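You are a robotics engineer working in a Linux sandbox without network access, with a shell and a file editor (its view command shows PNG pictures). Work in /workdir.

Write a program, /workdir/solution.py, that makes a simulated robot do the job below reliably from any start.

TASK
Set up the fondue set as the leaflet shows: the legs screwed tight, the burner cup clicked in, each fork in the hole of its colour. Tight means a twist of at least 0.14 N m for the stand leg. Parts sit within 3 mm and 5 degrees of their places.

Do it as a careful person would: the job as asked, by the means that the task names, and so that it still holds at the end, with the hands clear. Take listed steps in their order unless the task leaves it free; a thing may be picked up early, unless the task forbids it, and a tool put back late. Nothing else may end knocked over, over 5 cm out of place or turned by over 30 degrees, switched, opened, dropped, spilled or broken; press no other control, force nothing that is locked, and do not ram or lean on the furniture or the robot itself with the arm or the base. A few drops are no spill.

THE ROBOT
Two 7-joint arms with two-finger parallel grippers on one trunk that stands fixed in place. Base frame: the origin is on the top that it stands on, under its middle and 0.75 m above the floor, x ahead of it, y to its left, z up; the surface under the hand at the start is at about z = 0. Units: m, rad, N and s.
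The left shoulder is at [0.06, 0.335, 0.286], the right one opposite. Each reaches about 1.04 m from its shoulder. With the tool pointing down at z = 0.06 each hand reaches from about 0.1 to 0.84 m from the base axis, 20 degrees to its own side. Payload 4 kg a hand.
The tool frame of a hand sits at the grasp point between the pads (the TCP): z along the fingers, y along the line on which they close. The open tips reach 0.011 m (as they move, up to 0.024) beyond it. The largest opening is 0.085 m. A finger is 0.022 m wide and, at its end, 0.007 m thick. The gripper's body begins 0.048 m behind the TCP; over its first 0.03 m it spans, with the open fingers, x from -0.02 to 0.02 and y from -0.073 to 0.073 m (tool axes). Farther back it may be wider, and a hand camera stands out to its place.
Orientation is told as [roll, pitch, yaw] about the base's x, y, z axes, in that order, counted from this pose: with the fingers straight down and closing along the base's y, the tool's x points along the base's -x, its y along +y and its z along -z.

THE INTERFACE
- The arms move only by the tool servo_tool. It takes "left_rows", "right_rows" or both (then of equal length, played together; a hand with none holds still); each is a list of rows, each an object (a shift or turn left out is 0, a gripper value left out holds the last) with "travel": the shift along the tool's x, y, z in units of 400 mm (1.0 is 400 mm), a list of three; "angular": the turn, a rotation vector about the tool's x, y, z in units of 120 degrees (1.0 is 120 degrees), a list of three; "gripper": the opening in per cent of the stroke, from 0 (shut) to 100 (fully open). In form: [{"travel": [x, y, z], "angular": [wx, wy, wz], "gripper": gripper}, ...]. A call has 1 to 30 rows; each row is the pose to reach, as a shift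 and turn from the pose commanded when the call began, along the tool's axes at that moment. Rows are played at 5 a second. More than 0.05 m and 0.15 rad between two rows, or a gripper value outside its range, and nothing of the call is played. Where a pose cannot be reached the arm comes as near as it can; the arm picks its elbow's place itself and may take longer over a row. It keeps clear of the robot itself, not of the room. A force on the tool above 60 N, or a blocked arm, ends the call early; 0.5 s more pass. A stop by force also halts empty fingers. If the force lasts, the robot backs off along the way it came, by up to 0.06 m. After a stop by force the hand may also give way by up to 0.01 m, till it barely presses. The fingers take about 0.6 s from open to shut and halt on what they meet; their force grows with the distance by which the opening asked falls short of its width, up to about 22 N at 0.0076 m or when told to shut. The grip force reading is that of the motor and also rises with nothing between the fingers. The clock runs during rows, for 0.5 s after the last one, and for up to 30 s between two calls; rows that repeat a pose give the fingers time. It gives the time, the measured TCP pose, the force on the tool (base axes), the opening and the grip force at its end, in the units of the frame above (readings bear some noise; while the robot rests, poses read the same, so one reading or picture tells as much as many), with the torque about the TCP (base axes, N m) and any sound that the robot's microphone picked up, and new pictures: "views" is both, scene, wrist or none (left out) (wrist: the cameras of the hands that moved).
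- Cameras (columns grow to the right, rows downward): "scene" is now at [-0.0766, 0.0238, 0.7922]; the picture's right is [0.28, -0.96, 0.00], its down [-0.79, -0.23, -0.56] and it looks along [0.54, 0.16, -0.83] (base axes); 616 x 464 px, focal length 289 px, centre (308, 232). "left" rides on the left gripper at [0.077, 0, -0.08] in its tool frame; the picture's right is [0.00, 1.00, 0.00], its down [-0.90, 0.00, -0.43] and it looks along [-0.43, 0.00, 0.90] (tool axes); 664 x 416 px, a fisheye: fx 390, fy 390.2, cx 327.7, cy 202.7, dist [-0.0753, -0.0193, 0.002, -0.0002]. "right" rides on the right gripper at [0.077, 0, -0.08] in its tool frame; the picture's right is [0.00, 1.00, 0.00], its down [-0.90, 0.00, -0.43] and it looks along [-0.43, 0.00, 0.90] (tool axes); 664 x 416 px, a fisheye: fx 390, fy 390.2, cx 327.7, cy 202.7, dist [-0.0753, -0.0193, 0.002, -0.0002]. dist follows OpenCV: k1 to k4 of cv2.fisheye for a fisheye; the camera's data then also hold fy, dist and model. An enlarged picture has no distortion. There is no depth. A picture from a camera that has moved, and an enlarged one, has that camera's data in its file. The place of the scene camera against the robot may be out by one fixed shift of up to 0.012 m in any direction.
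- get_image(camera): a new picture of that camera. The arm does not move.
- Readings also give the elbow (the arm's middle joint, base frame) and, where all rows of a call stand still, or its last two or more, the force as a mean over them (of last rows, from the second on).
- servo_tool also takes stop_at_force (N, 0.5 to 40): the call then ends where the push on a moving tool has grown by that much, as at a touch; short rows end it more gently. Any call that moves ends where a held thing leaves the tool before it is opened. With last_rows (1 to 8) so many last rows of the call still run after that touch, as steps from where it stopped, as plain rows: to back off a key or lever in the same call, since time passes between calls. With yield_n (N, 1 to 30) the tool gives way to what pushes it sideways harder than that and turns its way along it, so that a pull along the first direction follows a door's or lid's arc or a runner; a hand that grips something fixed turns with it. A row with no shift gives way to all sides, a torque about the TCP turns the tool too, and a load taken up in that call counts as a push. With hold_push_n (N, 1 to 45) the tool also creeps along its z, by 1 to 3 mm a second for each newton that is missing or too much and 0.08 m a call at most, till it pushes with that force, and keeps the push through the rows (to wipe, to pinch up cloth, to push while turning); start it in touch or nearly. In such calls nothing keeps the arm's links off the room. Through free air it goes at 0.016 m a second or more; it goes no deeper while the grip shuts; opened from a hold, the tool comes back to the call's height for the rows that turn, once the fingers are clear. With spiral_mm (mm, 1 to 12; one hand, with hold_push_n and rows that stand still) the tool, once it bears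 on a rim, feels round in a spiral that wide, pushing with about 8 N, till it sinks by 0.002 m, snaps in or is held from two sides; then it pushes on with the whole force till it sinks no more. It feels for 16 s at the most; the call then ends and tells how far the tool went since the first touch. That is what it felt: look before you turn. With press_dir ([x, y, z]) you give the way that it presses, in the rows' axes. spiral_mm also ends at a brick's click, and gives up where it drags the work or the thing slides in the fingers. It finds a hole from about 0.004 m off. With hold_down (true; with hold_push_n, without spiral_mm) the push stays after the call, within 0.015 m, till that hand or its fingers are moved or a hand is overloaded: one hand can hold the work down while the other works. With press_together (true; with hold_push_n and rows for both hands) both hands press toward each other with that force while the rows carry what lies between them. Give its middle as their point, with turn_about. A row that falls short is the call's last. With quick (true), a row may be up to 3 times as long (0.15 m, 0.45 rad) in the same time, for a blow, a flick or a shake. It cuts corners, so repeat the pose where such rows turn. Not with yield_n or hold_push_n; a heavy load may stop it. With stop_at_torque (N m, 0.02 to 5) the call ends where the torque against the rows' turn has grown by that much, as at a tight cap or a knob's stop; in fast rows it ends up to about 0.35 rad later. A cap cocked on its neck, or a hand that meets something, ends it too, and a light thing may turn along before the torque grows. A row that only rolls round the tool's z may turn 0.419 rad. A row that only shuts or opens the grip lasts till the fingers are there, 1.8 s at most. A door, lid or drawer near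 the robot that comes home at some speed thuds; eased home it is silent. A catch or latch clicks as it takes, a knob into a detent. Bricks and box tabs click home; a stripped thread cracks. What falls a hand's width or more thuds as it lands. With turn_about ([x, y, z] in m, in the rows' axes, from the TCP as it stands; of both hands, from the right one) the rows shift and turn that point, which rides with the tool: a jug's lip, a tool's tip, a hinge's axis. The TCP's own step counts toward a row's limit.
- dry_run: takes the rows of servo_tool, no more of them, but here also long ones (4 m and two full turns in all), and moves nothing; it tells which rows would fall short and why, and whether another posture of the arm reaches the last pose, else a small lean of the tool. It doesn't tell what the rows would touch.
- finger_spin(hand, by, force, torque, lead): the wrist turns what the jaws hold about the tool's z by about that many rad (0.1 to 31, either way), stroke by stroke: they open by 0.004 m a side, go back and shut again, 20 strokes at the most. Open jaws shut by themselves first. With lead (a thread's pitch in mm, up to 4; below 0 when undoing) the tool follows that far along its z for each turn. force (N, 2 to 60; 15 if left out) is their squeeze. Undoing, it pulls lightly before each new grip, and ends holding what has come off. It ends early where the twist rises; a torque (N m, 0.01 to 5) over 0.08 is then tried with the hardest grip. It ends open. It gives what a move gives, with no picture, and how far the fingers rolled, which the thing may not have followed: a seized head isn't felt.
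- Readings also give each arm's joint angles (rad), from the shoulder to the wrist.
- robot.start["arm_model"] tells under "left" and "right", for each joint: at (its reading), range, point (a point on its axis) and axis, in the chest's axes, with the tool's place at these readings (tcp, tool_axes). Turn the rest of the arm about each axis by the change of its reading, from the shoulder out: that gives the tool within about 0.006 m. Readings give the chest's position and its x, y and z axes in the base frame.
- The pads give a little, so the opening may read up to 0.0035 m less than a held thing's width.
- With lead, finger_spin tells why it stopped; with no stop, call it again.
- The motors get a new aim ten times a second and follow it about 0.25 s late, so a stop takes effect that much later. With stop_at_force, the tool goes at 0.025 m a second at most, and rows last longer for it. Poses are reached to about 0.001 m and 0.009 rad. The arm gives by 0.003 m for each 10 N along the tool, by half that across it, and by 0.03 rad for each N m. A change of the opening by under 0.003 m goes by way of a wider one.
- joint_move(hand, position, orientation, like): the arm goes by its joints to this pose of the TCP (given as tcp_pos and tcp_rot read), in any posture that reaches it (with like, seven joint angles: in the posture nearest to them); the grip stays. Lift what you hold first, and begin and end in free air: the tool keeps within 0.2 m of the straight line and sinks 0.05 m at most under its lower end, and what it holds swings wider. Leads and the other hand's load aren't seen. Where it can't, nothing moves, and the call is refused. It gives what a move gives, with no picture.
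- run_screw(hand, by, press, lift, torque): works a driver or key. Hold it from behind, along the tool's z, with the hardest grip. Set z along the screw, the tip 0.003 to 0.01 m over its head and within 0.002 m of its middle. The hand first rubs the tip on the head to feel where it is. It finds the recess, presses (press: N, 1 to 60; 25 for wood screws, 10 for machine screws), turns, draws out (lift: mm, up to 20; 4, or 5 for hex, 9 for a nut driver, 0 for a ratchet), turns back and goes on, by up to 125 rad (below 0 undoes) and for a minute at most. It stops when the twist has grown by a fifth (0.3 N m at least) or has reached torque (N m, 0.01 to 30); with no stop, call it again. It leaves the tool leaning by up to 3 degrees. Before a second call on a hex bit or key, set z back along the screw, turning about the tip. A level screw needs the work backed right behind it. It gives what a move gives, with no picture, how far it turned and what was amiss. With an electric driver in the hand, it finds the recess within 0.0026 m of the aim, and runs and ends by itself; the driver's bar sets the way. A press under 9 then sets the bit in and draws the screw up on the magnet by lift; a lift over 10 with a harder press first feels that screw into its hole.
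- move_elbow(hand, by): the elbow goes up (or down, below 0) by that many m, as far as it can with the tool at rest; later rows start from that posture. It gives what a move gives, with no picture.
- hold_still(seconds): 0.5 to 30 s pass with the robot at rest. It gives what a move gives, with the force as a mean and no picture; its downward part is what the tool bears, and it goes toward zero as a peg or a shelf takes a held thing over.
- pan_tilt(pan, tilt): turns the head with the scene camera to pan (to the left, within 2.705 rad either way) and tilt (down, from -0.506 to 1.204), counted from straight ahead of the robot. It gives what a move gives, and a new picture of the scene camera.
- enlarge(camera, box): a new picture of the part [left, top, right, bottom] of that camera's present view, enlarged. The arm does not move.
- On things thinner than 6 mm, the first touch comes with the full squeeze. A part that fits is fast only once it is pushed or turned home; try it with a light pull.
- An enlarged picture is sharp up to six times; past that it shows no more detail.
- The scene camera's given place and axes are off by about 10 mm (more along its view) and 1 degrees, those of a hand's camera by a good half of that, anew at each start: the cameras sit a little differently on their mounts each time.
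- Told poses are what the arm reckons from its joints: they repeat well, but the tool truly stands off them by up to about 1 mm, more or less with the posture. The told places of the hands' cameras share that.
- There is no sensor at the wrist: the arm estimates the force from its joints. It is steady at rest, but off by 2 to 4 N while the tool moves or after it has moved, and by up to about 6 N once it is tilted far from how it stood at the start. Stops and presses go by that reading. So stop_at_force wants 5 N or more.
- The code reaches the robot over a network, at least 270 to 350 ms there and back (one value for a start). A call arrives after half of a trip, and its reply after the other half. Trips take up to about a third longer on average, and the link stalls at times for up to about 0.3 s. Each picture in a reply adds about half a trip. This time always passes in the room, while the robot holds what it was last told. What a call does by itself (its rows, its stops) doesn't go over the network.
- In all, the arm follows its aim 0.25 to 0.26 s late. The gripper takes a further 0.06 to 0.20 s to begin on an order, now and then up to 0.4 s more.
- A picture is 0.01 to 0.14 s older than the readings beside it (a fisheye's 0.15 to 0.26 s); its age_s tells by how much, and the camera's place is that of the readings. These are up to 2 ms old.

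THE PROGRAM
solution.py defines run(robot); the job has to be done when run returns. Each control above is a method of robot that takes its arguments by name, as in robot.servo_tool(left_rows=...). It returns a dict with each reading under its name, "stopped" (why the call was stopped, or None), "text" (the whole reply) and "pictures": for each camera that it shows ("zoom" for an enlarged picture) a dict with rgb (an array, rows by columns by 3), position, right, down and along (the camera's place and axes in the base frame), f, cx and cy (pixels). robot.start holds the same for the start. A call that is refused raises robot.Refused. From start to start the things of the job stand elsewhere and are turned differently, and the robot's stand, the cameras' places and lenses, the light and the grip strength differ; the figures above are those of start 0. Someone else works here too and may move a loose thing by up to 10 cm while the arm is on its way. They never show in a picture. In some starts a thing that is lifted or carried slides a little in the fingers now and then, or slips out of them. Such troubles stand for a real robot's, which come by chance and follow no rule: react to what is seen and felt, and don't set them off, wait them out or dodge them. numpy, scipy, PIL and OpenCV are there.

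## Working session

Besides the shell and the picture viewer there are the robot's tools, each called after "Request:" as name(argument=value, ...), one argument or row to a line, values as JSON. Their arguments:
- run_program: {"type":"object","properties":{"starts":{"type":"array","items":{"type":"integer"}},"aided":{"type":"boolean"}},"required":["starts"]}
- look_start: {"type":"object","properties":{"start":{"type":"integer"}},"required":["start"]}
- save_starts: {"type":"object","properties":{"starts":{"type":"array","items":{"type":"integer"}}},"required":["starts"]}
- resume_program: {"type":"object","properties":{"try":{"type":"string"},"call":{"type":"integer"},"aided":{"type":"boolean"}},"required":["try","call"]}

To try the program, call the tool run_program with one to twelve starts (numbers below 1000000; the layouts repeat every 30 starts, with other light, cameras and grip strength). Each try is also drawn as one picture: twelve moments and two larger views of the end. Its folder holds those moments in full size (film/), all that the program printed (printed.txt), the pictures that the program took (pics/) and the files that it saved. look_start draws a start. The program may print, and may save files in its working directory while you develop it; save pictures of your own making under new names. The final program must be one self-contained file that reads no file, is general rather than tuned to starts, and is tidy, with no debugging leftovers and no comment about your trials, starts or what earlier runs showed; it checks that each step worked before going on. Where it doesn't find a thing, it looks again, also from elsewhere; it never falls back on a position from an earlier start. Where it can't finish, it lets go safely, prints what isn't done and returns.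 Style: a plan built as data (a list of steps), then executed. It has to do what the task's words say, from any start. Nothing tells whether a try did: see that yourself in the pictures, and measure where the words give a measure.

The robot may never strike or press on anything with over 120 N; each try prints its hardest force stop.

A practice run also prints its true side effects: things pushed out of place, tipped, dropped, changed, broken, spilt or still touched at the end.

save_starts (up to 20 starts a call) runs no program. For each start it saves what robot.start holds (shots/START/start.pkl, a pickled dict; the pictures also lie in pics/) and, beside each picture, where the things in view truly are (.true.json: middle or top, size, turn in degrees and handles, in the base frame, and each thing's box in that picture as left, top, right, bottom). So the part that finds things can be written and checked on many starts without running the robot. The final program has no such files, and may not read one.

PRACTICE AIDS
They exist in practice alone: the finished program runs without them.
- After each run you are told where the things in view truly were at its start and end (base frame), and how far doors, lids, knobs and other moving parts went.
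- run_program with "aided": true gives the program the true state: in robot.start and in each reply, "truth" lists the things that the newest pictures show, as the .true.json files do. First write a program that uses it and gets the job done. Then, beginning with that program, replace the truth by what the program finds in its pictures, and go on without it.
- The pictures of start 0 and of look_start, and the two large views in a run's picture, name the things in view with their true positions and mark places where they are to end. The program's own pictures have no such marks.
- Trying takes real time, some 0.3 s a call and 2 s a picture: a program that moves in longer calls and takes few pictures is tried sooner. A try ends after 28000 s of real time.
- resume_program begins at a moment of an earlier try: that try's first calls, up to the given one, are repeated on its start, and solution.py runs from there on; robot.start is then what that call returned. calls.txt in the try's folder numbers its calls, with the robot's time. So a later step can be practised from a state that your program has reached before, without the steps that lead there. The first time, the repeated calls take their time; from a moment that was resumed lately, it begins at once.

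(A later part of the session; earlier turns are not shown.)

```bash
cd /workdir; cat src/g_job.py src/h_run.py
```

```text
# ------------------------------------------------------------------------------ the job

@dataclass
class Step:
    action: Callable
    part: str
    kind: Kind
    place: np.ndarray       # in the board's frame
    text: str


@dataclass
class Load:
    """A part in a hand, and its pose in the tool's axes."""
    hand: Hand
    part: Part
    held: np.ndarray


THREAD_PITCH, THREAD_LENGTH = 0.001, 0.004
TIGHT = 0.16        # N m; what the task asks for, and a margin
TWIST = 0.24        # N m; what the fingers try for
TOUCH = 7           # N
SURVEY = [(0.47, 0.38), (0.16, 0.4), (0.16, 0.12)]     # x, and y out from the board's middle


def twist_reached(reason):
    """The twist that a reason for ending a spin tells of."""
    if "rose to the torque" in str(reason):
        return TWIST
    slipped = re.search(r"at about ([\d.]+) N m", str(reason))
    return float(slipped[1]) if slipped else 0.0


class Job:
    def __init__(self, robot, plan):
        self.link = Link(robot)
        self.hands = [Hand(self.link, name) for name in ("left", "right")]
        self.head = Lens(self.link, "scene", camera_pose(robot.start["pictures"]["scene"]), [0.01, 0.01, 0.02] + [0.012] * 3)
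        self.parts = {step.part: Part(step.part, step.kind) for step in plan}
        self.bench = Bench(list(self.parts.values()))
        self.parked = {hand: resting(hand, Obstacles([MAST])) for hand in self.hands}
        self.load, self.banned = None, []

    # -- getting about

    def other(self, hand):
        return self.hands[hand is self.hands[0]]

    def solids(self, hand, *without, planning=True):
        """What is in a hand's way; for planning, the other arm is taken to be parked."""
        other = self.other(hand)
        arm = other.solids(self.parked[other].posture if planning else other.posture)
        return self.bench.solids(*without) + self.bench.room + [MAST] + arm

    def obstacles(self, hand, *without):
        return Obstacles(self.solids(hand, *without))

    def travel(self, choice):
        hand, load = choice.hand, self.load
        balls, without = gripper_balls(hand.opening), []
        if load and load.hand is hand:
            balls, without = np.vstack([balls, carried(load.held, load.part.kind.balls())]), [load.part]
        if np.abs(hand.posture - choice.posture).max() < 0.25 and apart(hand.pose, choice.waiting)[0] < 0.02:
            hand.go(choice.waiting)
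        else:
            hand.travel(choice.waiting, choice.posture, balls, Obstacles(self.solids(hand, *without, planning=False) + [SLAB]))

    def park(self, hand):
        if np.linalg.norm(hand.pose[:3, 3] - self.parked[hand].tool[:3, 3]) > 0.02:
            self.parked[hand] = resting(hand, Obstacles(self.bench.room + [MAST]))
            self.travel(self.parked[hand])

    def bring(self, choice):
        self.park(self.other(choice.hand))
        self.travel(choice)

    def view(self, hands, target, distance, seen_from):
        """A picture of the table round a point, from a side from which it has not been seen."""
        choices = [best_view(hand, target, distance, self.solids(hand), seen_from) for hand in hands]
        choice = min(filter(None, choices), key=lambda choice: choice.cost, default=None)
        if choice is None:
            return None
        self.bring(choice)
        seen_from.append(choice.tool)
        return choice.hand.look_wide()

    # -- finding things

    def find_board(self):
        """Find the board with the head's camera; if need be, move the arms away and turn the head."""
        data = self.link.robot.start["pictures"]["scene"]
        for pan in (0.0, 0.35, -0.35, None):
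            if self.bench.find_board(Picture(data, self.head, camera_pose(data))):
                return
            if pan is None:
                raise Setback("the board and the leaflet were not found")
            for hand in self.hands:
                self.park(hand)
            data = self.link.call("pan_tilt", pan=pan, tilt=0.95)["pictures"]["scene"]

    def survey(self, step):
        """Find the board, fit the hands' cameras to it, and look the table over for the parts."""
        self.find_board()
        pictures = []
        for hand, side in zip(self.hands, (1, -1)):
            hand.grip(0.05)
            seen_from, fits = [], 0
            while fits < 2:
                if len(seen_from) == 5:
                    raise Setback(f"the {hand.name} camera does not show the board clearly")
                picture = self.view([hand], apply(self.bench.board.pose, [0, -0.04, 0.02]), 0.24, seen_from)
                if picture is None:
                    raise Setback(f"the {hand.name} hand cannot get over the board")
                if self.bench.calibrate(pictures + [picture]):
                    pictures.append(picture)
                    fits += 1
            hand.grip(STROKE)
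            for picture in pictures[-2:]:
                self.bench.search(picture, self.unsure())
            for target in self.lookouts(side):
                if picture := self.unsure() and self.view([hand], target, 0.33, []):
                    self.bench.search(picture, self.unsure())
        for part in self.bench.parts:
            if part.pose is None:
                part.lost_at = self.bench.board.pose[:3, 3]
        self.find_lost()

    def unsure(self):
        return [part for part in self.bench.parts if part.sure < 0.75]

    def lookouts(self, side):
        return [np.array([x, self.bench.board.pose[1, 3] - 0.04 + side * y, 0]) for x, y in SURVEY]

    def find_lost(self):
        """Look for each part whose place is not known: where it last was, then everywhere."""
        seen_from = {}
        for distance in (0.28, 0.33, 0.2):
            targets = [part.lost_at for part in self.bench.parts if part.pose is None] * 2
            targets += [apply(self.bench.board.pose, [0, -0.04, 0]), *self.lookouts(1), *self.lookouts(-1)]
            for target in targets:
                lost = [part for part in self.bench.parts if part.pose is None]
                if not lost:
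                    return
                if picture := self.view(self.hands, target, distance, seen_from.setdefault(tuple(target), [])):
                    self.bench.search(picture, lost)
        for part in self.bench.parts:
            if part.pose is None:
                raise Hopeless(f"the {part.name} was not found")

    def check_board(self):
        """Look at the board from above, in case that it has been moved."""
        seen_from = []
        for distance in (0.26, 0.3, 0.34):
            picture = self.view(self.hands, apply(self.bench.board.pose, [0, -0.04, 0.04]), distance, seen_from)
            if picture and self.bench.track_board([picture]) is not None:
                return
        raise Hopeless("the board was not found again")

    # -- taking hold

    def choose_carry(self, part, goals):
        """The best grasp by either hand; of parts that are alike, the handiest one is taken."""
        best, handiest = None, part
        for twin in self.bench.parts:
            if twin.kind is part.kind and not twin.fitted:
                for hand in sorted(self.hands, key=lambda hand: np.linalg.norm(hand.pose[:3, 3] - twin.middle())):
                    choice = best_carry(hand, twin, goals, self.obstacles(hand, twin), self.banned, best.cost if best else 20)
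                    if choice:
                        best, handiest = choice, twin
        part.pose, handiest.pose = handiest.pose, part.pose
        return best

    def reach(self, part, choose):
        """Bring open fingers round a part, by the grasp that choose() gives. Returns the hand."""
        hold = part.kind.hold
        for _ in range(6):
            self.find_lost()
            choice = choose()
            if choice is None:
                self.banned.clear()
                raise Awkward(f"no way was found to take hold of the {part.name}")
            hand, planned = choice.hand, part.pose
            hand.grip(hold.width + hold.slack)
            self.bring(choice)
            if part.fitted:
                self.bench.track_board([hand.look_wide()])
            else:
                self.bench.review(hand.look_wide(), part)
            if any(other.pose is None for other in self.bench.parts):
                continue
            part.pose = part.kind.turned_like(part.pose, planned)
            grasp = inverse(planned) @ choice.tool
            distance, angle = apart(part.pose, planned)
            if distance > 0.01 or angle > 0.1 or not pick_choices(hand, part, part.pose @ grasp, self.obstacles(hand, part)):
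                continue
            points = apply(inverse(grasp), part.kind.balls()[:, :3])
            clear = fingertip(hold.width) - points[np.abs(points[:, 0]) < 0.02, 2].min() + 0.01
            hand.go(part.pose @ grasp @ shift(z=-clear), 0.015)
            if not self.bench.pinpoint(hand.look(carried(part.pose, part.kind.balls())[:, :3]), part) and not part.fitted:
                hand.go(choice.waiting)
                continue
            tool = part.pose @ grasp
            hand.go(tool @ shift(z=-clear))
            if hand.slide(tool, 0.005, stop_at_force=9)["stopped"] and apart(hand.pose, tool)[0] > 0.003:
                self.banned.append((hand, tool))
                raise Setback(f"the fingers met something on their way to the {part.name}")
            hand.steady(tool)
            return hand
        raise Setback(f"the {part.name} does not stay where it is seen")

    def pick(self, part, goals):
        """Take a part up so that it can be brought to one of some poses."""
        hand = self.reach(part, lambda: self.choose_carry(part, goals()))
        tool = hand.pose
        hand.grip(0)
        if abs(hand.opening - part.kind.hold.width) > 0.003:
            self.banned.append((hand, tool))
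            hand.grip(part.kind.hold.width + part.kind.hold.slack)
            raise Setback(f"the fingers did not close on the {part.name}")
        if hand.slide(raised(tool, 0.015), 0.004, stop_at_force=12)["stopped"] and hand.opening > part.kind.hold.width / 2:
            hand.grip(part.kind.hold.width + part.kind.hold.slack)
            raise Setback(f"the {part.name} does not come up")
        self.load = Load(hand, part, inverse(tool) @ part.pose)
        if part.kind in FORKS:
            self.bench.spent += part.solids()[len(part.kind.solids):]
        rise, part.pose = rise_from(part.kind, part.pose), None
        self.check_hold()
        hand.go(raised(tool, rise), 0.015)
        self.check_hold()

    def check_hold(self):
        if self.load.hand.opening < self.load.part.kind.hold.width / 2:
            raise Setback(f"the {self.load.part.name} has slipped from the fingers")

    # -- putting down

    def look_in_hand(self, points=()):
        """Measure the held part anew. Returns the pictures, which also show the given points."""
        load = self.load
        hand, part = load.hand, load.part
        self.check_hold()
        pictures = [hand.look_wide(), hand.look(np.vstack([apply(hand.pose @ load.held, part.kind.balls()[:, :3]), *points]))]
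        held = self.bench.in_hand(pictures, part, load.held)
        if held is None:
            raise Setback(f"the {part.name} is not seen in the fingers as it was taken")
        load.held = held
        for picture in pictures:
            picture.fingers += [solid.at(hand.pose @ held) for solid in part.kind.solids]
        return pictures

    def aim(self, place):
        """Look at the held part and the board together. Returns the tool pose that seats the part."""
        load = self.load
        kind, seat = load.part.kind, self.bench.board.pose @ place
        near = np.linalg.norm((load.hand.pose @ load.held - seat)[:3, 3]) < kind.depth + 0.02
        board = self.bench.track_board(self.look_in_hand(apply(seat, dots(15, 1000 * kind.depth)) if near else []))
        if board is None:
            raise Setback("the board is not where it was")
        return kind.turned_like(board @ place, load.hand.pose @ load.held) @ inverse(load.held)

    def carry_over(self, place):
        """Bring the held part over its place. Returns the tool pose that seats it."""
        load = self.load
        hand, kind = load.hand, load.part.kind
        for _ in range(4):
            choice = best_place(hand, kind, load.held, kind.turns(self.bench.board.pose @ place), self.obstacles(hand))
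            if choice is None:
                raise Setback(f"the {load.part.name} cannot be put in as it is held")
            self.bring(choice)
            tool = self.aim(place)
            distance, angle = apart(tool, choice.tool)
            if distance < 0.006 and angle < 0.08:
                return tool
        raise Setback(f"the {load.part.name} keeps moving in the fingers")

    def lower(self, tool, step=0.002):
        """Lower the held part till it touches. Returns how far over the given pose the tool then is."""
        hand = self.load.hand
        hand.slide(raised(tool, -0.01), step, stop_at_force=TOUCH)
        return hand.pose[2, 3] - tool[2, 3]

    def insert(self, place):
        """Put the held part into its place; if it lands on the rim, look again, and then feel for the place."""
        hand, kind = self.load.hand, self.load.part.kind
        tool, hover = self.carry_over(place), kind.depth + 0.008
        for attempt in range(4):
            for _ in range(3):
                hand.steady(raised(tool, hover))
                before, tool = tool, self.aim(place)
                if apart(tool, before)[0] < 0.0015:
                    break
            hand.steady(raised(tool, hover))
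            short = self.lower(tool, 0.002 if kind.depth < 0.03 else 0.004)
            if short > kind.play and attempt:
                hand.rows([{}] * 5, hold_push_n=8, spiral_mm=4, press_dir=(-hand.pose[2, :3]).tolist())
                short = hand.pose[2, 3] - tool[2, 3]
            if short < kind.play:
                return
            hand.go(raised(hand.pose, hover - short), 0.005)
        raise Setback(f"the {self.load.part.name} does not go into its place")

    def let_go(self):
        """Open the fingers a little and draw them away from the part that they held."""
        load, self.load = self.load, None
        hand, hold = load.hand, load.part.kind.hold
        load.part.pose, load.part.sure = hand.pose @ load.held, 0.0
        hand.grip(hold.width + min(hold.slack, 0.012))
        hand.go(backed(hand.pose), 0.012)
        return hand

    def confirm(self, hand, part, place):
        """Make sure that a part sits in its place; if it does not seem to, look from other sides too."""
        points, seen_from = carried(part.pose, part.kind.balls())[:, :3], [hand.pose]
        picture = hand.look_wide()
        while picture and not self.bench.sits([picture, hand.look(points)], part, place):
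            picture = len(seen_from) < 3 and self.view([hand], points.mean(0), 0.17, seen_from)
        if not part.fitted:
            if not part.sure:
                part.lose()
            raise Setback(f"the {part.name} does not sit in its place")

    def free_places(self, kind):
        """For each free spot of the table, the handiest first, the poses in which a part may rest there."""
        bench, rest = self.bench, kind.rests[-1 if kind in FORKS else 0].pose
        spots = apply(bench.board.pose, [-0.07, -0.04, 0]) + lattice(0.04, 0.2 * X, 0.5 * Y)
        size = np.linalg.norm(apply(rest, kind.balls()[:, :3])[:, :2], axis=1).max()
        gaps = Obstacles(bench.solids() + bench.room + bench.spent).gaps(np.c_[spots + 0.01 * Z, np.full(len(spots), size)], 0.08)
        reaches = np.min([np.linalg.norm(spots[:, :2] - hand.arm.shoulder[:2], axis=1) for hand in self.hands], axis=0)
        costs = 2 * np.abs(reaches - 0.38) + 0.3 * np.linalg.norm(spots - bench.board.pose[:3, 3], axis=1) - 5 * gaps
        return [[shift(*spots[k]) @ turn(Z, yaw) @ rest for yaw in around(12)] for k in np.argsort(costs)[:60] if gaps[k] > 0.01]

    def set_aside(self):
        """Put the held part down on a free spot of the table."""
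        load = self.load
        hand, kind = load.hand, load.part.kind
        for goals in self.free_places(kind):
            if choice := best_place(hand, kind, load.held, goals, self.obstacles(hand)):
                self.bring(choice)
                hand.go(raised(choice.tool, 0.05))
                self.lower(raised(choice.tool, -0.004), 0.003)
                self.let_go()
                load.part.pose = min(goals, key=lambda goal: apart(goal, choice.tool @ load.held)[1])
                load.part.lost_at = load.part.middle() * [1, 1, 0]
                return
        raise Hopeless(f"there is no free spot for the {load.part.name}")

    # -- the steps' actions

    def put(self, step, place):
        """Bring a step's part to a place on the board, and keep hold of it."""
        part = self.parts[step.part]
        part.fitted = False
        try:
            self.pick(part, lambda: part.kind.turns(self.bench.board.pose @ place))
        except Awkward:
            self.pick(part, lambda: sum(self.free_places(part.kind)[:24:4], []))
            self.set_aside()
            self.pick(part, lambda: part.kind.turns(self.bench.board.pose @ place))
        self.insert(place)
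        return part

    def fit(self, step):
        part = self.put(step, step.place)
        self.confirm(self.let_go(), part, step.place)

    def click(self, step):
        """Put a part in and press it till it clicks."""
        self.link.heard.clear()
        part, hand = self.put(step, step.place), self.load.hand
        for force in (15, 30):
            if "snap" not in self.link.heard:
                hand.rows([{}] * 8, hold_push_n=force, press_dir=(-hand.pose[2, :3]).tolist())
        clicked = "snap" in self.link.heard
        self.confirm(self.let_go(), part, step.place)
        if not clicked:
            raise Setback(f"the {part.name} did not click")

    def screw(self, step):
        """Stand a part on its stud and turn it till the twist has risen."""
        part, loose = self.parts[step.part], raised(step.place, THREAD_LENGTH)
        if not part.fitted:
            self.put(step, loose)
            self.confirm(self.let_go(), part, loose)
        hand = self.reach(part, lambda: cheapest(filter(None, [best_spin(hand, part, self.obstacles(hand, part))
                                                               for hand in self.hands])))
        for _ in range(3):
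            reply = self.link.call("finger_spin", hand=hand.name, by=31, force=22, torque=TWIST, lead=1000 * THREAD_PITCH)
            if reply["stopped"]:
                break
        hand.go(backed(hand.pose), 0.012)
        if twist_reached(reply["stopped"]) < TIGHT:
            raise Setback(f"the {part.name} did not come tight: {reply['stopped']}")
        self.confirm(hand, part, step.place)

    def inspect(self, step):
        """Clear both hands away."""
        for hand in self.hands:
            self.park(hand)

    # -- when something has gone wrong

    def recover(self):
        """Get back to empty hands in free air."""
        load = self.load
        if load:
            hand, part = load.hand, load.part
            hand.grip(0)
            if hand.opening < part.kind.hold.width / 2:
                part.pose, self.load = hand.pose @ load.held, None
                part.lose()
            else:
                hand.slide(raised(hand.pose, max(rise_from(part.kind, hand.pose @ load.held), 0)), 0.01)
                self.set_aside()
        for hand in self.hands:
            if hand.pose[2, 3] < TRAVEL_HEIGHT + 0.02 or self.obstacles(hand).gaps(carried(hand.pose, gripper_balls(hand.opening))).min() < 0.015:
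                hand.slide(backed(hand.pose), 0.012, stop_at_force=15)

    def do(self, step):
        for attempt in range(6):
            try:
                if attempt:
                    self.recover()
                    if attempt > 1 and self.bench.board.pose is not None:
                        self.check_board()
                step.action(self, step)
                self.banned.clear()
                return
            except Setback as setback:
                print(f"{step.text}: {setback}")
        raise Hopeless("it failed too often")


# ------------------------------------------------------------------------------ the plan

PLAN = [
    Step(Job.survey, None, None, None, "find the board and the parts"),
    *[Step(Job.screw, f"{nth} leg", LEG, shift(*stud) @ shift(z=BOARD_TOP), f"screw the {nth} leg on")
      for nth, stud in zip(("first", "second", "third"), STUDS)],
    Step(Job.click, "burner cup", CUP, shift(z=BOARD_TOP), "click the burner cup in"),
    Step(Job.fit, "fuel tin", TIN, shift(z=0.022), "put the fuel tin into the cup"),
    Step(Job.fit, "damper", DAMPER, shift(z=0.053), "put the damper on the tin"),
    Step(Job.fit, "pot ring", RING, shift(z=0.098), "put the pot ring on the legs"),
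    Step(Job.fit, "pot", POT, shift(z=0.105) @ turn(Z, math.radians(110)), "put the pot on the ring"),
    Step(Job.fit, "crock", CROCK, shift(z=0.12), "put the crock into the pot"),
    Step(Job.fit, "lid", LID, shift(z=0.172), "put the lid on"),
    *[Step(Job.fit, fork.name, fork, shift(*hole) @ shift(z=HOLDER_TOP - fork.depth), f"put the {fork.name} into its hole")
      for fork, hole in zip(FORKS, HOLES)],
    Step(Job.inspect, None, None, None, "look the set over and clear the hands away"),
]


def run(robot):
    cv2.setNumThreads(1)
    job = Job(robot, [step for step in PLAN if step.part])
    for done, step in enumerate(PLAN):
        try:
            job.do(step)
        except Hopeless as reason:
            print(f"Stopped: {reason}. Not done: " + "; ".join(step.text for step in PLAN[done:]))
            return
    print("The fondue set is set up.")
```

```bash
cd /workdir; cat src/a2_outline.py src/c_vision.py
```

```text
# ------------------------------------------------------------------------------ outlines

RIDGE, GROOVE, CONTOUR = 0, 1, 2    # an edge shows where either, both or just one of its faces does


class Outline:
    """Edge points of a shape. Each row: point, direction, the two faces' normals, sort of edge."""

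    def __init__(self, rows):
        self.rows = np.asarray(rows, float).reshape(-1, 13)

    def __add__(self, other):
        return Outline(np.vstack([self.rows, other.rows]))

    def at(self, pose):
        rows = self.rows.copy()
        rows[:, :12] = (rows[:, :12].reshape(-1, 3) @ pose[:3, :3].T).reshape(-1, 12)
        rows[:, :3] += pose[:3, 3]
        return Outline(rows)

    def facing(self, eye):
        """The rows of the edges that face an eye."""
        sight = unit(eye - self.rows[:, :3])
        a, b = (sight * self.rows[:, 6:9]).sum(1), (sight * self.rows[:, 9:12]).sum(1)
        shown = [np.maximum(a, b) > 0.12, np.minimum(a, b) > 0.12, a * b < 0]
        return self.rows[np.choose(self.rows[:, 12].astype(int), shown)]


NO_OUTLINE = Outline([])


def turned(*profile, ridges=RIDGE):
    """The outline of a body of revolution. The profile (radius, height; in mm) runs out along the
    underside, up the outside and in over the top; its first and last corners give no edge."""
    profile = np.array(profile) / 1000
    runs = unit(np.diff(profile, axis=0))
    normals = np.c_[runs[:, 1], -runs[:, 0]]

    def swept(pair, angles):
        return np.c_[pair[0] * np.cos(angles), pair[0] * np.sin(angles), np.full(len(angles), pair[1])]

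    rows = []
    for corner, before, after in zip(profile[1:-1], normals, normals[1:]):
        angles = around(12 + int(corner[0] * 800))
        bend = before[0] * after[1] - before[1] * after[0]
        sort = GROOVE if bend < -0.05 else CONTOUR if 0.05 < bend < 0.5 else ridges
        rows.append(np.c_[swept(corner, angles), swept((1, 0), angles + math.pi / 2),
                          swept(before, angles), swept(after, angles), np.full(len(angles), sort)])
    angles, half = around(40), math.pi / 40
    for start, end, run, normal in zip(profile, profile[1:], runs, normals):
        count = int(np.linalg.norm(end - start) / 0.004) if normal[0] > 0.7 else 0
        for k in (np.arange(count) + 0.5) / max(count, 1):
            rows.append(np.c_[swept(start + k * (end - start), angles), swept(run, angles),
                              swept(normal, angles - half), swept(normal, angles + half), np.full(40, CONTOUR)])
    return Outline(np.vstack(rows))


def repeated(outline, poses):
    return sum((outline.at(pose) for pose in poses), NO_OUTLINE)


def straight(a, b, one, other, count, sort=RIDGE):
    """A straight edge between two faces with the given normals."""
    a, b = np.array(a, float), np.array(b, float)
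    return Outline([[*(a + k * (b - a)), *unit(b - a), *one, *other, sort] for k in (np.arange(count) + 0.5) / count])


def rectangle(xs, ys, height, inset, count):
    """The straight parts of the edges round a level face."""
    edges = [straight((x, ys[0] + inset, height), (x, ys[1] - inset, height), Z, side * X, count)
             for x, side in zip(xs, (-1, 1))]
    edges += [straight((xs[0] + inset, y, height), (xs[1] - inset, y, height), Z, side * Y, count)
              for y, side in zip(ys, (-1, 1))]
    return sum(edges, NO_OUTLINE)


def bar(xs, ys, zs):
    """The contours along the sides of a bar that runs along x."""
    return sum((straight((xs[0], y, z), (xs[1], y, z), a * Y, b * Z, 2 + int(250 * (xs[1] - xs[0])), CONTOUR)
                for y, a in zip(ys, (-1, 1)) for z, b in zip(zs, (-1, 1))), NO_OUTLINE)


def finger_outline(opening):
    """The finger pads as the hand's camera sees them, in tool axes."""
    tip, root, edges = fingertip(opening), fingertip(opening) - PAD_LENGTH, []
    for side in (-1, 1):
        face, seam, back = (side * (opening / 2 + d) for d in (0, PAD_SEAM, PAD_THICKNESS))
        edges += [straight((0.011, y, root + 0.002), (0.011, y, tip - 0.006), X, X, 14) for y in (seam, back)]
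        edges += [straight((-0.011, face, root + 0.002), (-0.011, face, tip - 0.006), -side * Y, -X, 14),
                  straight((0.011, seam + side * 0.0008, root), (0.011, back - side * 0.0008, root), X, X, 6),
                  straight((0.009, face, root), (-0.009, face, root), -side * Y, -side * Y, 8),
                  straight((PAD_NOSE[0], seam, tip - PAD_NOSE[1]), (PAD_NOSE[0], back, tip - PAD_NOSE[1]), X, X, 6)]
    return sum(edges, NO_OUTLINE)


def finger_solids(opening):
    """What the gripper hides from its camera, in tool axes."""
    half, tip = opening / 2, fingertip(opening)
    solids = [box((-0.021, 0.021), (-0.04, 0.04), (-0.07, -0.047))]
    for side in (-1, 1):
        knuckle, pin = np.array([0, side * (half + 0.007), tip - 0.05]), np.array([0, side * (half + 0.026), tip - 0.051])
        root, crank = np.array([0, side * 0.013, -0.066]), np.array([0, side * (0.06 + half / 6), -0.075])
        solids += [box((-0.012, 0.012), (side * (half - 0.0005), side * (half + 0.014)), (tip - 0.05, tip + 0.0005))]
        for a, b, width in ((knuckle, root, 0.0135), (knuckle, pin, 0.008), (pin, crank, 0.008)):
            link = capsule(a, b, 0.007)
            solids.append(Solid(link.pose, (0, width, link.half[2]), skin=0.007))
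    return solids


# ------------------------------------------------------------------------------ pictures

# Colours against the table's wood: log(red / green), log(blue / green), mean log brightness.
PALETTE = {
    "wood": [(0, 0, 0.1), (0, 0.02, -0.6)],
    "brown": [(0.17, 0.07, -0.6), (0.12, 0.12, -1.4)],
    "grey": [(-0.13, 0.24, -0.2), (-0.14, 0.26, 0.35)],
    "dark": [(-0.13, 0.26, -0.95), (-0.14, 0.28, -1.7)],
    "red": [(0.5, 0.08, -0.35), (0.89, 0.23, -0.55), (0.7, -0.26, -0.85), (1.05, -0.75, -1.4)],
    "yellow": [(0, -0.94, -0.2)],
    "green": [(-0.81, -0.29, -0.5)],
    "blue": [(-0.55, 0.85, -0.4), (-0.67, 0.53, 0)],
    "purple": [(0.35, 0.99, -0.35)],
}


def camera_pose(picture):
    axes = np.array([picture["right"], picture["down"], picture["along"]]).T
    return frame(picture["position"], Rotation.from_matrix(axes).as_matrix())


def sample(image, pixels):
    """The image's values at an array [row, column, 2] of pixel places."""
    return cv2.remap(image, np.ascontiguousarray(pixels, np.float32), None, cv2.INTER_LINEAR,
                     borderMode=cv2.BORDER_REPLICATE)


class Picture:
    """A picture without distortion, with the pose of what carried its camera."""

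    def __init__(self, data, lens, carrier, opening=None):
        self.rgb, self.focal = data["rgb"], data["f"]
        self.centre = np.array([data["cx"], data["cy"]]) - 0.5
        self.size = np.array(self.rgb.shape[1::-1])
        self.lens, self.carrier, self.opening = lens, carrier, opening
        self.fingers = [] if opening is None else [solid.at(carrier) for solid in finger_solids(opening)]
        self.smooth = cv2.GaussianBlur(16 * np.sqrt(self.rgb.astype(np.float32) + 8), (0, 0), 0.8)
        self.field = self.labels = None

    @property
    def pose(self):
        return self.carrier @ self.lens.mount.pose

    def pixels(self, points):
        """Where points given in the camera's axes appear."""
        return points[..., :2] * (self.focal / np.maximum(points[..., 2:], 0.01)) + self.centre

    def holds(self, pixels):
        return ((pixels > 3) & (pixels < self.size - 4)).all(-1)

    def spots(self, points):
        """Where points given in the base frame appear."""
        view = inverse(self.pose).astype(np.float32)
        return self.pixels(points.astype(np.float32) @ view[:3, :3].T + view[:3, 3])

    def share(self, paint, points):
        """For each row of points, the share that looks as the paint says."""
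        if self.labels is None:
            tints = np.array([[1, -1, 0], [0, -1, 1], [0.1, 0.1, 0.1]], np.float32)
            shades = np.log((self.rgb + np.float32(8)) / (self.lens.wood + 8)) @ tints.T
            known = np.float32(np.vstack(list(PALETTE.values())) * [1, 1, 0.3])
            names = np.repeat(np.arange(len(PALETTE)), [len(v) for v in PALETTE.values()]).astype(np.uint8)
            self.labels = names[(shades @ (2 * known.T) - (known ** 2).sum(1)).argmax(2)]
        pixels = self.spots(points)
        columns, rows = np.moveaxis(np.clip(pixels + 0.5, 0, self.size - 1).astype(int), -1, 0)
        fits = np.array([(name in paint.colours) == paint.wanted for name in PALETTE])[self.labels[rows, columns]]
        return np.where(self.holds(pixels), fits, 0.5).mean(-1)

    def edge_map(self, blur):
        """Edge strength (up to 1) times the cosine and sine of twice the edge's direction."""
        if self.field is None:
            across, down = (cv2.Sobel(self.smooth, -1, *order, scale=0.25) for order in ((1, 0), (0, 1)))
            field = np.dstack([(down * down - across * across).sum(2), -2 * (across * down).sum(2)])
            self.field = field / (np.hypot(field[..., :1], field[..., 1:]) + 150)
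        return cv2.GaussianBlur(self.field, (0, 0), max(blur, 0.8))

    def edges_near(self, pixels, normals, reach):
        """For each pixel the offset along its normal to the likeliest edge, and that edge's strength."""
        offsets = np.arange(-reach - 1, reach + 1.01, 0.5)
        lines = pixels[:, None] + offsets[:, None] * normals[:, None]
        beside = 1.5 * (normals[:, ::-1] * [1, -1])[:, None]
        colours = sum(sample(self.smooth, lines + k * beside) for k in (-1, 0, 1)) / 3
        slope = np.linalg.norm(colours[:, 2:] - colours[:, :-2], axis=2)
        before, here, after, offsets = slope[:, :-2], slope[:, 1:-1], slope[:, 2:], offsets[2:-2]
        merit = np.sqrt(here) * (here >= before) * (here > after) * np.exp(-1.5 * (offsets / reach) ** 2)
        best = np.arange(len(pixels)), merit.argmax(1)
        bend = np.minimum(before[best] - 2 * here[best] + after[best], -1e-6)
        return offsets[best[1]] + 0.25 * (before[best] - after[best]) / bend, here[best] * (merit[best] > 0)


class Lens:
    """A camera, and where it sits on its carrier."""

    def __init__(self, link, name, carrier, spreads):
        self.link, self.name = link, name
        picture = link.robot.start["pictures"][name]
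        self.data = {key: value for key, value in picture.items() if key != "rgb"}
        self.size = np.array(picture["rgb"].shape[1::-1])
        self.mount = Guess(inverse(carrier) @ camera_pose(picture), spreads)
        self.wood = None    # the table's colour as this camera shows it

    def raw_pixels(self, spots):
        """Where directions (x / z, y / z) fall in the camera's own picture."""
        data = self.data
        if data.get("model") == "fisheye":
            spots = cv2.fisheye.distortPoints(spots[None], np.eye(3), np.array(data["dist"], float))[0]
        return spots * data["f"] + [data["cx"], data["cy"]]

    def look(self, carrier, points, opening=None):
        """A picture enlarged round some points."""
        rays = apply(inverse(carrier @ self.mount.pose), points)
        spots = np.clip(rays[:, :2] / np.maximum(rays[:, 2:], 0.01), -1.2, 1.2)
        middle, half = (spots.max(0) + spots.min(0)) / 2, np.ptp(spots, axis=0) / 2
        if self.data.get("model") == "fisheye":
            half = max(half.max() * 1.08, 0.2) * np.array([1, 0.15])
        else:
            half = max((half / self.size).max() * 1.08, 1 / (12 * self.data["f"])) * self.size
        low, high = self.raw_pixels(np.array([middle - half, middle + half]))
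        width = np.minimum(high - low, self.size)
        low = np.clip(low, 0, self.size - width)
        reply = self.link.call("enlarge", camera=self.name, box=[int(v) for v in (*low, *(low + width))])
        return Picture(reply["pictures"]["zoom"], self, carrier, opening)


# ------------------------------------------------------------------------------ fitting outlines

FLAT = (0.02, 0.02, 0, 0, 0, 0.1)    # spreads of a thing that lies on the table


class Guess:
    """A pose being refined: it may shift and turn about a pivot by about the given spreads."""

    def __init__(self, start, spreads, pivot=None):
        self.pivot = shift(*start[:3, 3]) if pivot is None else pivot
        self.rest = inverse(self.pivot) @ start
        self.spreads, self.values = np.array(spreads, float), np.zeros(6)

    @property
    def pose(self):
        return self.pivot @ twist(self.values) @ self.rest


def unhidden(points, eye, solids):
    """Which points an eye sees past some solids."""
    clear = np.ones(len(points), bool)
    if not solids or not len(points):
        return clear
    obstacles, lengths = Obstacles(solids), np.linalg.norm(eye - points, axis=1)
    middle = points.mean(0)
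    way = obstacles.each(np.linspace(middle, eye, 12)).min(1)
    near = np.flatnonzero(way < np.linalg.norm(points - middle, axis=1).max() + lengths.max() / 20)
    rays, gone = (eye - points) / lengths[:, None], np.full(len(points), 0.003)
    for _ in range(22 if len(near) else 0):
        open_ = np.flatnonzero(clear & (gone < lengths - 0.02))
        if not len(open_):
            break
        gaps = obstacles.each(points[open_] + gone[open_, None] * rays[open_], near).min(0)
        clear[open_] = gaps > -0.0004
        gone[open_] += np.maximum(gaps, 0) + 0.0015
    return clear


class Sighting:
    """A shape in a picture. body() gives its present pose in the base frame."""

    def __init__(self, picture, outline, body, solids=(), others=()):
        self.picture, self.outline, self.body = picture, outline, body
        self.solids, self.others = list(solids), list(others)
        self.choose()

    def camera(self):
        return self.picture.pose

    def choose(self):
        """Keep the edges that should show in the picture."""
        body, eye = self.body(), self.camera()[:3, 3]
        self.rows = self.outline.facing(apply(inverse(body), eye))
        self.facing = len(self.rows)
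        self.rows = self.rows[self.picture.holds(self.pixels())]
        solids = [solid.at(body) for solid in self.solids] + self.others
        self.rows = self.rows[unhidden(apply(body, self.rows[:, :3]), eye, solids)]

    def shown(self):
        return len(self.rows) / max(self.facing, 1)

    def pixels(self, along=0.0):
        view = inverse(self.camera()) @ self.body()
        return self.picture.pixels(apply(view, self.rows[:, :3] + along * self.rows[:, 3:6]))

    def measure(self, reach):
        """Look for each edge within so many pixels of where it should be."""
        pixels = self.pixels()
        self.normals = unit(self.pixels(1e-4) - pixels)[:, ::-1] * [1, -1]
        offsets, self.strengths = np.zeros((2, 0))
        if len(pixels):
            offsets, self.strengths = self.picture.edges_near(pixels, self.normals, reach)
        self.found = pixels + offsets[:, None] * self.normals

    def misses(self):
        return ((self.pixels() - self.found) * self.normals).sum(1)

    def support(self):
        """The share of the expected edges that the picture shows in their places."""
        self.measure(3)
        slack = 0.7 + 0.00025 * self.picture.focal / np.linalg.norm(self.body()[:3, 3] - self.camera()[:3, 3])
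        return ((np.abs(self.misses()) < slack) & (self.strengths > 3)).sum() / max(len(self.rows), 25)

    def scores(self, shifts, step):
        """How well the edges fit with the body shifted by each of some vectors, a step apart."""
        if len(self.rows) < 10:
            return np.zeros(len(shifts))
        camera, every = inverse(self.camera()), slice(None, None, 1 + len(self.rows) // 140)
        points = apply(camera @ self.body(), self.rows[every, :3])
        along = unit(self.pixels(1e-4) - self.pixels())[every]
        doubled = np.c_[along[:, 0] ** 2 - along[:, 1] ** 2, 2 * along[:, 0] * along[:, 1]].astype(np.float32)
        field = self.picture.edge_map(0.45 * step * self.picture.focal / max(points[:, 2].mean(), 0.05))
        pixels = self.picture.pixels(points.astype(np.float32) + (shifts @ camera[:3, :3].T).astype(np.float32)[:, None])
        return np.einsum("snk,nk->s", sample(field, pixels), doubled) / len(doubled)


def refine(sightings, guesses, reaches=(6, 4, 3, 2)):
    """Adjust the guesses till the outlines lie on the pictures' edges."""
    free = [(guess, k) for guess in guesses for k in np.flatnonzero(guess.spreads)]
    for stage, reach in enumerate(reaches):
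        for sighting in sightings:
            if stage == len(reaches) - 2:
                sighting.choose()
            sighting.measure(reach)
        misses = np.concatenate([s.misses() for s in sightings])
        trust = np.concatenate([np.clip((s.strengths - 1.5) / 4, 0, 1) for s in sightings])
        rates = []
        for guess, k in free:
            guess.values[k] += 1e-5
            rates.append((np.concatenate([s.misses() for s in sightings]) - misses) * guess.spreads[k] / 1e-5)
            guess.values[k] -= 1e-5
        rates, gone = np.array(rates), np.array([guess.values[k] / guess.spreads[k] for guess, k in free])
        change = np.zeros(len(free))
        for scale in reach * np.array([0.6, 0.4, 0.3, 0.25, 0.25]):
            weighted = rates * (0.5 * trust / (1 + ((misses + change @ rates) / scale) ** 2) ** 2)
            change = -np.linalg.solve(weighted @ rates.T + np.eye(len(free)), weighted @ misses + gone)
        for (guess, k), amount in zip(free, change):
            guess.values[k] += amount * guess.spreads[k]


def lattice(step, *spans):
    """Points a step apart, out to either side by each of some vectors."""
    points = np.zeros((1, 3))
    for span in spans:
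        count = round(np.linalg.norm(span) / step)
        points = (points[:, None] + np.outer(np.arange(-count, count + 1) * step, unit(np.array(span)))).reshape(-1, 3)
    return points


def peaks(points, scores, spacing, count):
    """The best-scoring points that lie some way apart."""
    scores, best = scores.copy(), []
    while len(best) < count and len(scores) and scores.max() > 0:
        best.append(scores.argmax())
        scores[np.linalg.norm(points - points[best[-1]], axis=1) < spacing] = 0
    return best
```

```bash
cd /workdir; cat src/d_hand.py src/e_plan.py
```

```text
# ------------------------------------------------------------------------------ moving a hand

class Link:
    """Calls to the robot, its latest readings and the sounds that it has heard."""

    def __init__(self, robot):
        self.robot = robot
        self.readings, self.heard = robot.start, set()

    def call(self, control, **arguments):
        try:
            reply = getattr(self.robot, control)(**arguments)
        except self.robot.Refused as refusal:
            raise Setback(f"{control} was refused: {refusal}") from None
        if "left_tcp_pos" in reply:
            self.readings = reply
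        self.heard.update(str(reply.get("heard", "")).replace(",", " ").split())
        return reply


class Hand:
    """One arm with its gripper and camera."""

    def __init__(self, link, name):
        self.link, self.name = link, name
        start = link.robot.start
        self.arm = Arm(start["arm_model"][name], np.array(start["chest position"]))
        self.lens = Lens(link, name, self.pose, [0.005] * 3 + [0.01] * 3)
        self.chance = np.random.default_rng(0)

    def reading(self, key):
        return np.array(self.link.readings[f"{self.name}_{key}"])

    @property
    def pose(self):
        axes = Rotation.from_euler("xyz", self.reading("tcp_rot")).as_matrix()
        return frame(self.reading("tcp_pos"), axes) @ DOWN

    @property
    def posture(self):
        return self.reading("joint angles")

    @property
    def opening(self):
        return float(self.reading("opening"))

    def solids(self, posture):
        """This arm as an obstacle for the other one."""
        points, _, tool = (a[0] for a in self.arm.forward(posture[None]))
        palm = apply(tool, [[0, 0, -0.06]])[0]
        return [capsule(points[1], points[3], 0.07), capsule(points[3], points[5], 0.07),
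                capsule(points[5], palm, 0.07), Solid(shift(*palm), (0, 0, 0), skin=0.12)]

    def look(self, points):
        return self.lens.look(self.pose, points, self.opening)

    def look_wide(self):
        return self.look(apply(self.pose, [[0.16, y, 0.2] for y in (-0.19, 0.19)] + [[-0.15, 0, 0.2]]))

    # -- planning

    def options(self, poses, obstacles):
        """Postures for the first pose from which all poses are reached, and what each costs."""
        nothing = np.zeros((0, 7)), np.zeros(0)
        found = [self.arm.postures(pose) for pose in poses]
        if any(f is None for f in found):
            return nothing
        postures, links = np.array([f[0] for f in found]), np.array([f[1] for f in found])
        slack = self.arm.slack(postures).min(0)
        usable = (slack.min(-1) > 0.08) & (np.abs(postures - postures[0]).max((0, 3)) < 1.3)
        if not usable.any():
            return nothing
        gaps = obstacles.gaps(links.reshape(-1, 4), 0.08).reshape(links.shape[:3]).min((0, 2))
        usable &= gaps > 0
        cost = (np.maximum(0.6 - slack[..., [0, 2, 4, 6]], 0).sum(-1) * 2
                + np.maximum(0.25 - slack[..., [1, 3, 5]], 0).sum(-1) * 3
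                + np.abs(SWIVELS) * 0.7 + np.maximum(0.06 - gaps, 0) * 15
                + np.maximum(0.4 - np.abs(postures[..., 5]).min(0), 0) * 3)
        return postures[0][usable], cost[usable]

    def margin(self, start, end, balls, obstacles, enough):
        """The least gap on the joints' straight way between two postures."""
        count = 1 + int(np.abs(end - start).max() / 0.05)
        points, _, tools = self.arm.forward(np.linspace(start, end, count + 1))
        least = obstacles.gaps(link_balls(self.arm.shoulder, points[:, 3], points[:, 5]).reshape(-1, 4)).min()
        for k in np.argsort(np.abs(np.arange(count + 1) - count / 2)):
            if least < enough:
                break
            least = min(least, obstacles.gaps(carried(tools[k], balls)).min())
        return least

    def route(self, goal, balls, obstacles):
        """Postures to pass on a free way from the present posture to the goal."""
        start = self.posture
        need = min(0.02, *(self.margin(q, q, balls, obstacles, -1) - 0.003 for q in (start, goal)))

        def free(*postures):
            return all(self.margin(a, b, balls, obstacles, need) >= need for a, b in zip(postures, postures[1:]))

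        if free(start, goal):
            return [goal]
        ends = self.arm.forward(np.array([start, goal]))[2]
        for height in (0.05, 0.1, 0.16):
            above = [self.arm.settle(q, raised(end, height)) for q, end in zip((start, goal), ends)]
            if self.arm.slack(np.array(above)).min() > 0.04:
                for way in ([above[0]], [above[1]], above):
                    if free(start, *way, goal):
                        return way + [goal]
        for spread in np.linspace(0.1, 0.7, 400):
            detour = self.chance.normal(0, spread, 7) * [1, 1, 0.5, 1, 0.5, 0.5, 0.3]
            for way in ([(start + goal) / 2 + detour], [start + detour, goal + detour]):
                if self.arm.slack(np.array(way)).min() > 0.1 and free(way[0], way[-1]) and free(start, *way, goal):
                    return way + [goal]
        raise Setback(f"no free way for the {self.name} hand")

    # -- moving

    def swing(self, goal, depth=0):
        """Go to a posture by the joints, in pieces that keep the tool near a straight line."""
        start = self.posture
        tools = self.arm.forward(np.linspace(start, goal, 9))[2]
        places = tools[:, :3, 3]
        bow = np.linalg.norm(places - np.linspace(places[0], places[-1], 9), axis=1).max()
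        sag = min(places[0, 2], places[-1, 2]) - places[:, 2].min()
        if depth >= 3 or (bow < 0.1 and sag < 0.025 and np.abs(goal - start).max() < 2.4):
            rpy = Rotation.from_matrix((tools[-1] @ DOWN)[:3, :3]).as_euler("xyz")
            try:
                reply = self.link.call("joint_move", hand=self.name, position=places[-1].tolist(),
                                       orientation=rpy.tolist(), like=goal.tolist())
            except Setback:
                if depth >= 3:
                    raise
            else:
                if reply["stopped"]:
                    raise Setback(f"the {self.name} arm was stopped: {reply['stopped']}")
                return
        self.swing((start + goal) / 2, depth + 1)
        self.swing(goal, depth + 1)

    def travel(self, pose, posture, balls, obstacles):
        for via in self.route(self.arm.settle(posture, pose), balls, obstacles):
            self.swing(via)

    def rows(self, rows, **how):
        return self.link.call("servo_tool", **{f"{self.name}_rows": rows}, views="none", **how)

    def slide(self, goal, step=0.025, **how):
        """Move the tool in a straight line; the reply tells whether something stopped it."""
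        while True:
            way = untwist(inverse(self.pose) @ goal)
            count = max(1, math.ceil(np.linalg.norm(way[:3]) / step), math.ceil(np.linalg.norm(way[3:]) / 0.1))
            rows = [{"travel": (way[:3] * k / count / 0.4).tolist(), "angular": (way[3:] * k / count / THIRD).tolist()}
                    for k in range(1, min(count, 30) + 1)]
            reply = self.rows(rows, **how)
            if count <= 30 or reply["stopped"] or "out of reach" in reply["text"]:
                return reply

    def go(self, goal, step=0.025, **how):
        """Move in a straight line through free air and make sure of arriving."""
        reply = self.slide(goal, step, **how)
        distance, angle = apart(self.pose, goal)
        if distance > 0.004 or angle > 0.03:
            raise Setback(f"the {self.name} hand fell short by {distance:.3f} m: {reply['stopped'] or 'no stop'}")

    def steady(self, goal):
        """Go to a pose and trim away what the arm's sag leaves over."""
        self.go(goal)
        for _ in range(2):
            distance, angle = apart(self.pose, goal)
            if distance > 0.0003 or angle > 0.003:
                self.slide(goal)

    def grip(self, opening):
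        return self.rows([{"gripper": float(np.clip(100 * opening / STROKE, 0, 100))}])


# ------------------------------------------------------------------------------ choosing grasps

TRAVEL_HEIGHT = 0.125   # what is carried stays above this, and so above every loose part
SLAB = box((-2, 2), (-2, 2), (-1, TRAVEL_HEIGHT - 0.025))
TILTS = (0.0, 0.2, -0.2, 0.38, -0.38, 0.55, -0.55, 0.75, -0.75)


@dataclass
class Choice:
    """A tool pose at a part, and the posture in which the hand waits near it."""
    cost: float
    hand: Hand
    tool: np.ndarray
    waiting: np.ndarray
    posture: np.ndarray


def backed(tool, least=0.09):
    """The tool drawn back along its axis, to where its camera sees what it worked on."""
    rise = max(-tool[2, 2], 0.5)
    return tool @ shift(z=-min(max(least, (TRAVEL_HEIGHT + 0.025 - tool[2, 3]) / rise), 0.16))


def between(a, b):
    return [frame(a[:3, 3] + k * (b[:3, 3] - a[:3, 3]), a[:3, :3]) for k in (0.12, 0.27, 0.45, 0.7, 1.0)]


def rise_from(kind, pose):
    """How far a part is lifted to be carried off, or held over its place."""
    lowest = carried(pose, kind.balls())[:, 2].min()
    return max(TRAVEL_HEIGHT + 0.015 - lowest, kind.depth + 0.035 if lean(pose) < 1 else 0)


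def rate(hand, tool, waiting, other, balls, obstacles):
    """Choices for a tool pose that is reached from one pose and left for another."""
    postures, costs = hand.options([waiting, tool, other], obstacles)
    if not len(costs):
        return []
    gap = 1.0
    for pose in [tool] + between(tool, waiting) + between(tool, other):
        gap = min(gap, obstacles.gaps(carried(pose, balls), 0.02).min())
        if gap < 0.001:
            return []
    costs = costs + 120 * max(0.014 - gap, 0)
    return [Choice(costs[k], hand, tool, waiting, postures[k]) for k in np.argsort(costs)[:8]]


def pick_choices(hand, part, tool, obstacles):
    hold = part.kind.hold
    balls = gripper_balls(hold.width + hold.slack)
    own = Obstacles(part.solids() + [box((-2, 2), (-2, 2), (-1, 0))])
    if min(own.gaps(carried(pose, balls)).min() for pose in [tool] + between(tool, backed(tool))[:2]) < 0.0008:
        return []
    return rate(hand, tool, backed(tool), raised(tool, rise_from(part.kind, part.pose)), balls, obstacles)


def place_choices(hand, kind, tool, rise, obstacles):
    balls = gripper_balls(kind.hold.width + min(kind.hold.slack, 0.012))
    return rate(hand, tool, raised(tool, rise), backed(tool), balls, obstacles)


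def effort(postures, other):
    """What it costs to go from each of some postures to another."""
    way = np.abs(np.asarray(postures) - other)
    return 0.12 * way.max(-1) + 0.1 * way[..., :6].sum(-1)


def best_carry(hand, part, goals, obstacles, banned, limit):
    """The cheapest grasp, under a cost limit, with which the hand can bring the part to one of some poses."""
    best, known = None, {}
    rise = rise_from(part.kind, goals[0])
    for tilt in TILTS:
        for tool in grasps(part, tilt):
            extra = 3.0 * abs(tilt) if lean(part.pose) < 1 else 2.0 * abs(tilt - 0.35) + 3.0 * abs(tool[2, 1])
            if extra >= limit or any(hand is h and apart(tool, pose)[1] < 0.14 for h, pose in banned):
                continue
            picks = pick_choices(hand, part, tool, obstacles)
            if not picks or picks[0].cost + extra >= limit:
                continue
            places = []
            for end in goals:
                pose = end @ inverse(part.pose) @ tool
                key = (np.round(pose, 3) + 0.0).tobytes()
                if key not in known:
                    known[key] = place_choices(hand, part.kind, pose, rise, obstacles)
                places += known[key]
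            if not places:
                continue
            postures, costs = np.array([c.posture for c in places]), np.array([c.cost for c in places])
            for pick in picks:
                pick.cost += extra + effort(hand.posture, pick.posture) + (costs + effort(postures, pick.posture)).min()
                if pick.cost < limit:
                    best, limit = pick, pick.cost
    return best


def cheapest(choices):
    return min(choices, key=lambda choice: choice.cost + effort(choice.hand.posture, choice.posture), default=None)


def best_place(hand, kind, held, goals, obstacles):
    """The cheapest way for the hand to bring the part that it holds to one of some poses."""
    rise = rise_from(kind, goals[0])
    return cheapest([choice for goal in goals for choice in place_choices(hand, kind, goal @ inverse(held), rise, obstacles)])


def best_spin(hand, part, obstacles):
    """The cheapest grasp along the part's axis; the arm must have room for rolling both ways."""
    choices = []
    for tool in grasps(part, 0.0):
        postures = hand.options([tool, tool @ turn(Z, -1.0), tool @ turn(Z, 1.0)], obstacles)[0]
        choices += [choice for choice in pick_choices(hand, part, tool, obstacles)
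                    if len(postures) and np.abs(postures - choice.posture).max(1).min() < 0.6]
    return cheapest(choices)


def best_view(hand, target, distance, solids, seen_from=()):
    """The cheapest pose from which the hand's camera sees a point, from a new side if it can."""
    obstacles, balls, choices = Obstacles(solids + [SLAB]), gripper_balls(STROKE), []
    for tilt in (0.0, 0.25, -0.25, 0.5, -0.5, 0.75, -0.75):
        for yaw in around(12):
            tool = shift(*target) @ turn(Z, yaw) @ turn(Y, tilt) @ DOWN @ shift(z=-distance)
            extra = 2.5 * abs(tilt) + sum(3 * max(1.6 - apart(tool, other)[1], 0) for other in seen_from)
            if choices and extra > choices[0].cost:
                continue
            postures, costs = hand.options([tool], obstacles)
            if not len(costs) or obstacles.gaps(carried(tool, balls)).min() < 0.025:
                continue
            eye = (tool @ hand.lens.mount.pose)[:3, 3]
            costs = costs + extra + effort(postures, hand.posture) + 4 * ~unhidden(target[None] + 0.03 * Z, eye, solids)
            choices.append(Choice(costs.min(), hand, tool, tool, postures[costs.argmin()]))
            choices.sort(key=lambda choice: choice.cost)
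    return choices[0] if choices else None


def resting(hand, obstacles):
    """A pose high over the arm's own side of the table, where it is out of the other's way."""
    choices = []
    for roll in around(4):
        tool = shift(0.5, hand.arm.shoulder[1], 0.68) @ turn(Y, -1.0) @ turn(Z, roll) @ DOWN
        choices += [Choice(cost, hand, tool, tool, posture) for posture, cost in zip(*hand.options([tool], obstacles))]
    return cheapest(choices)
```

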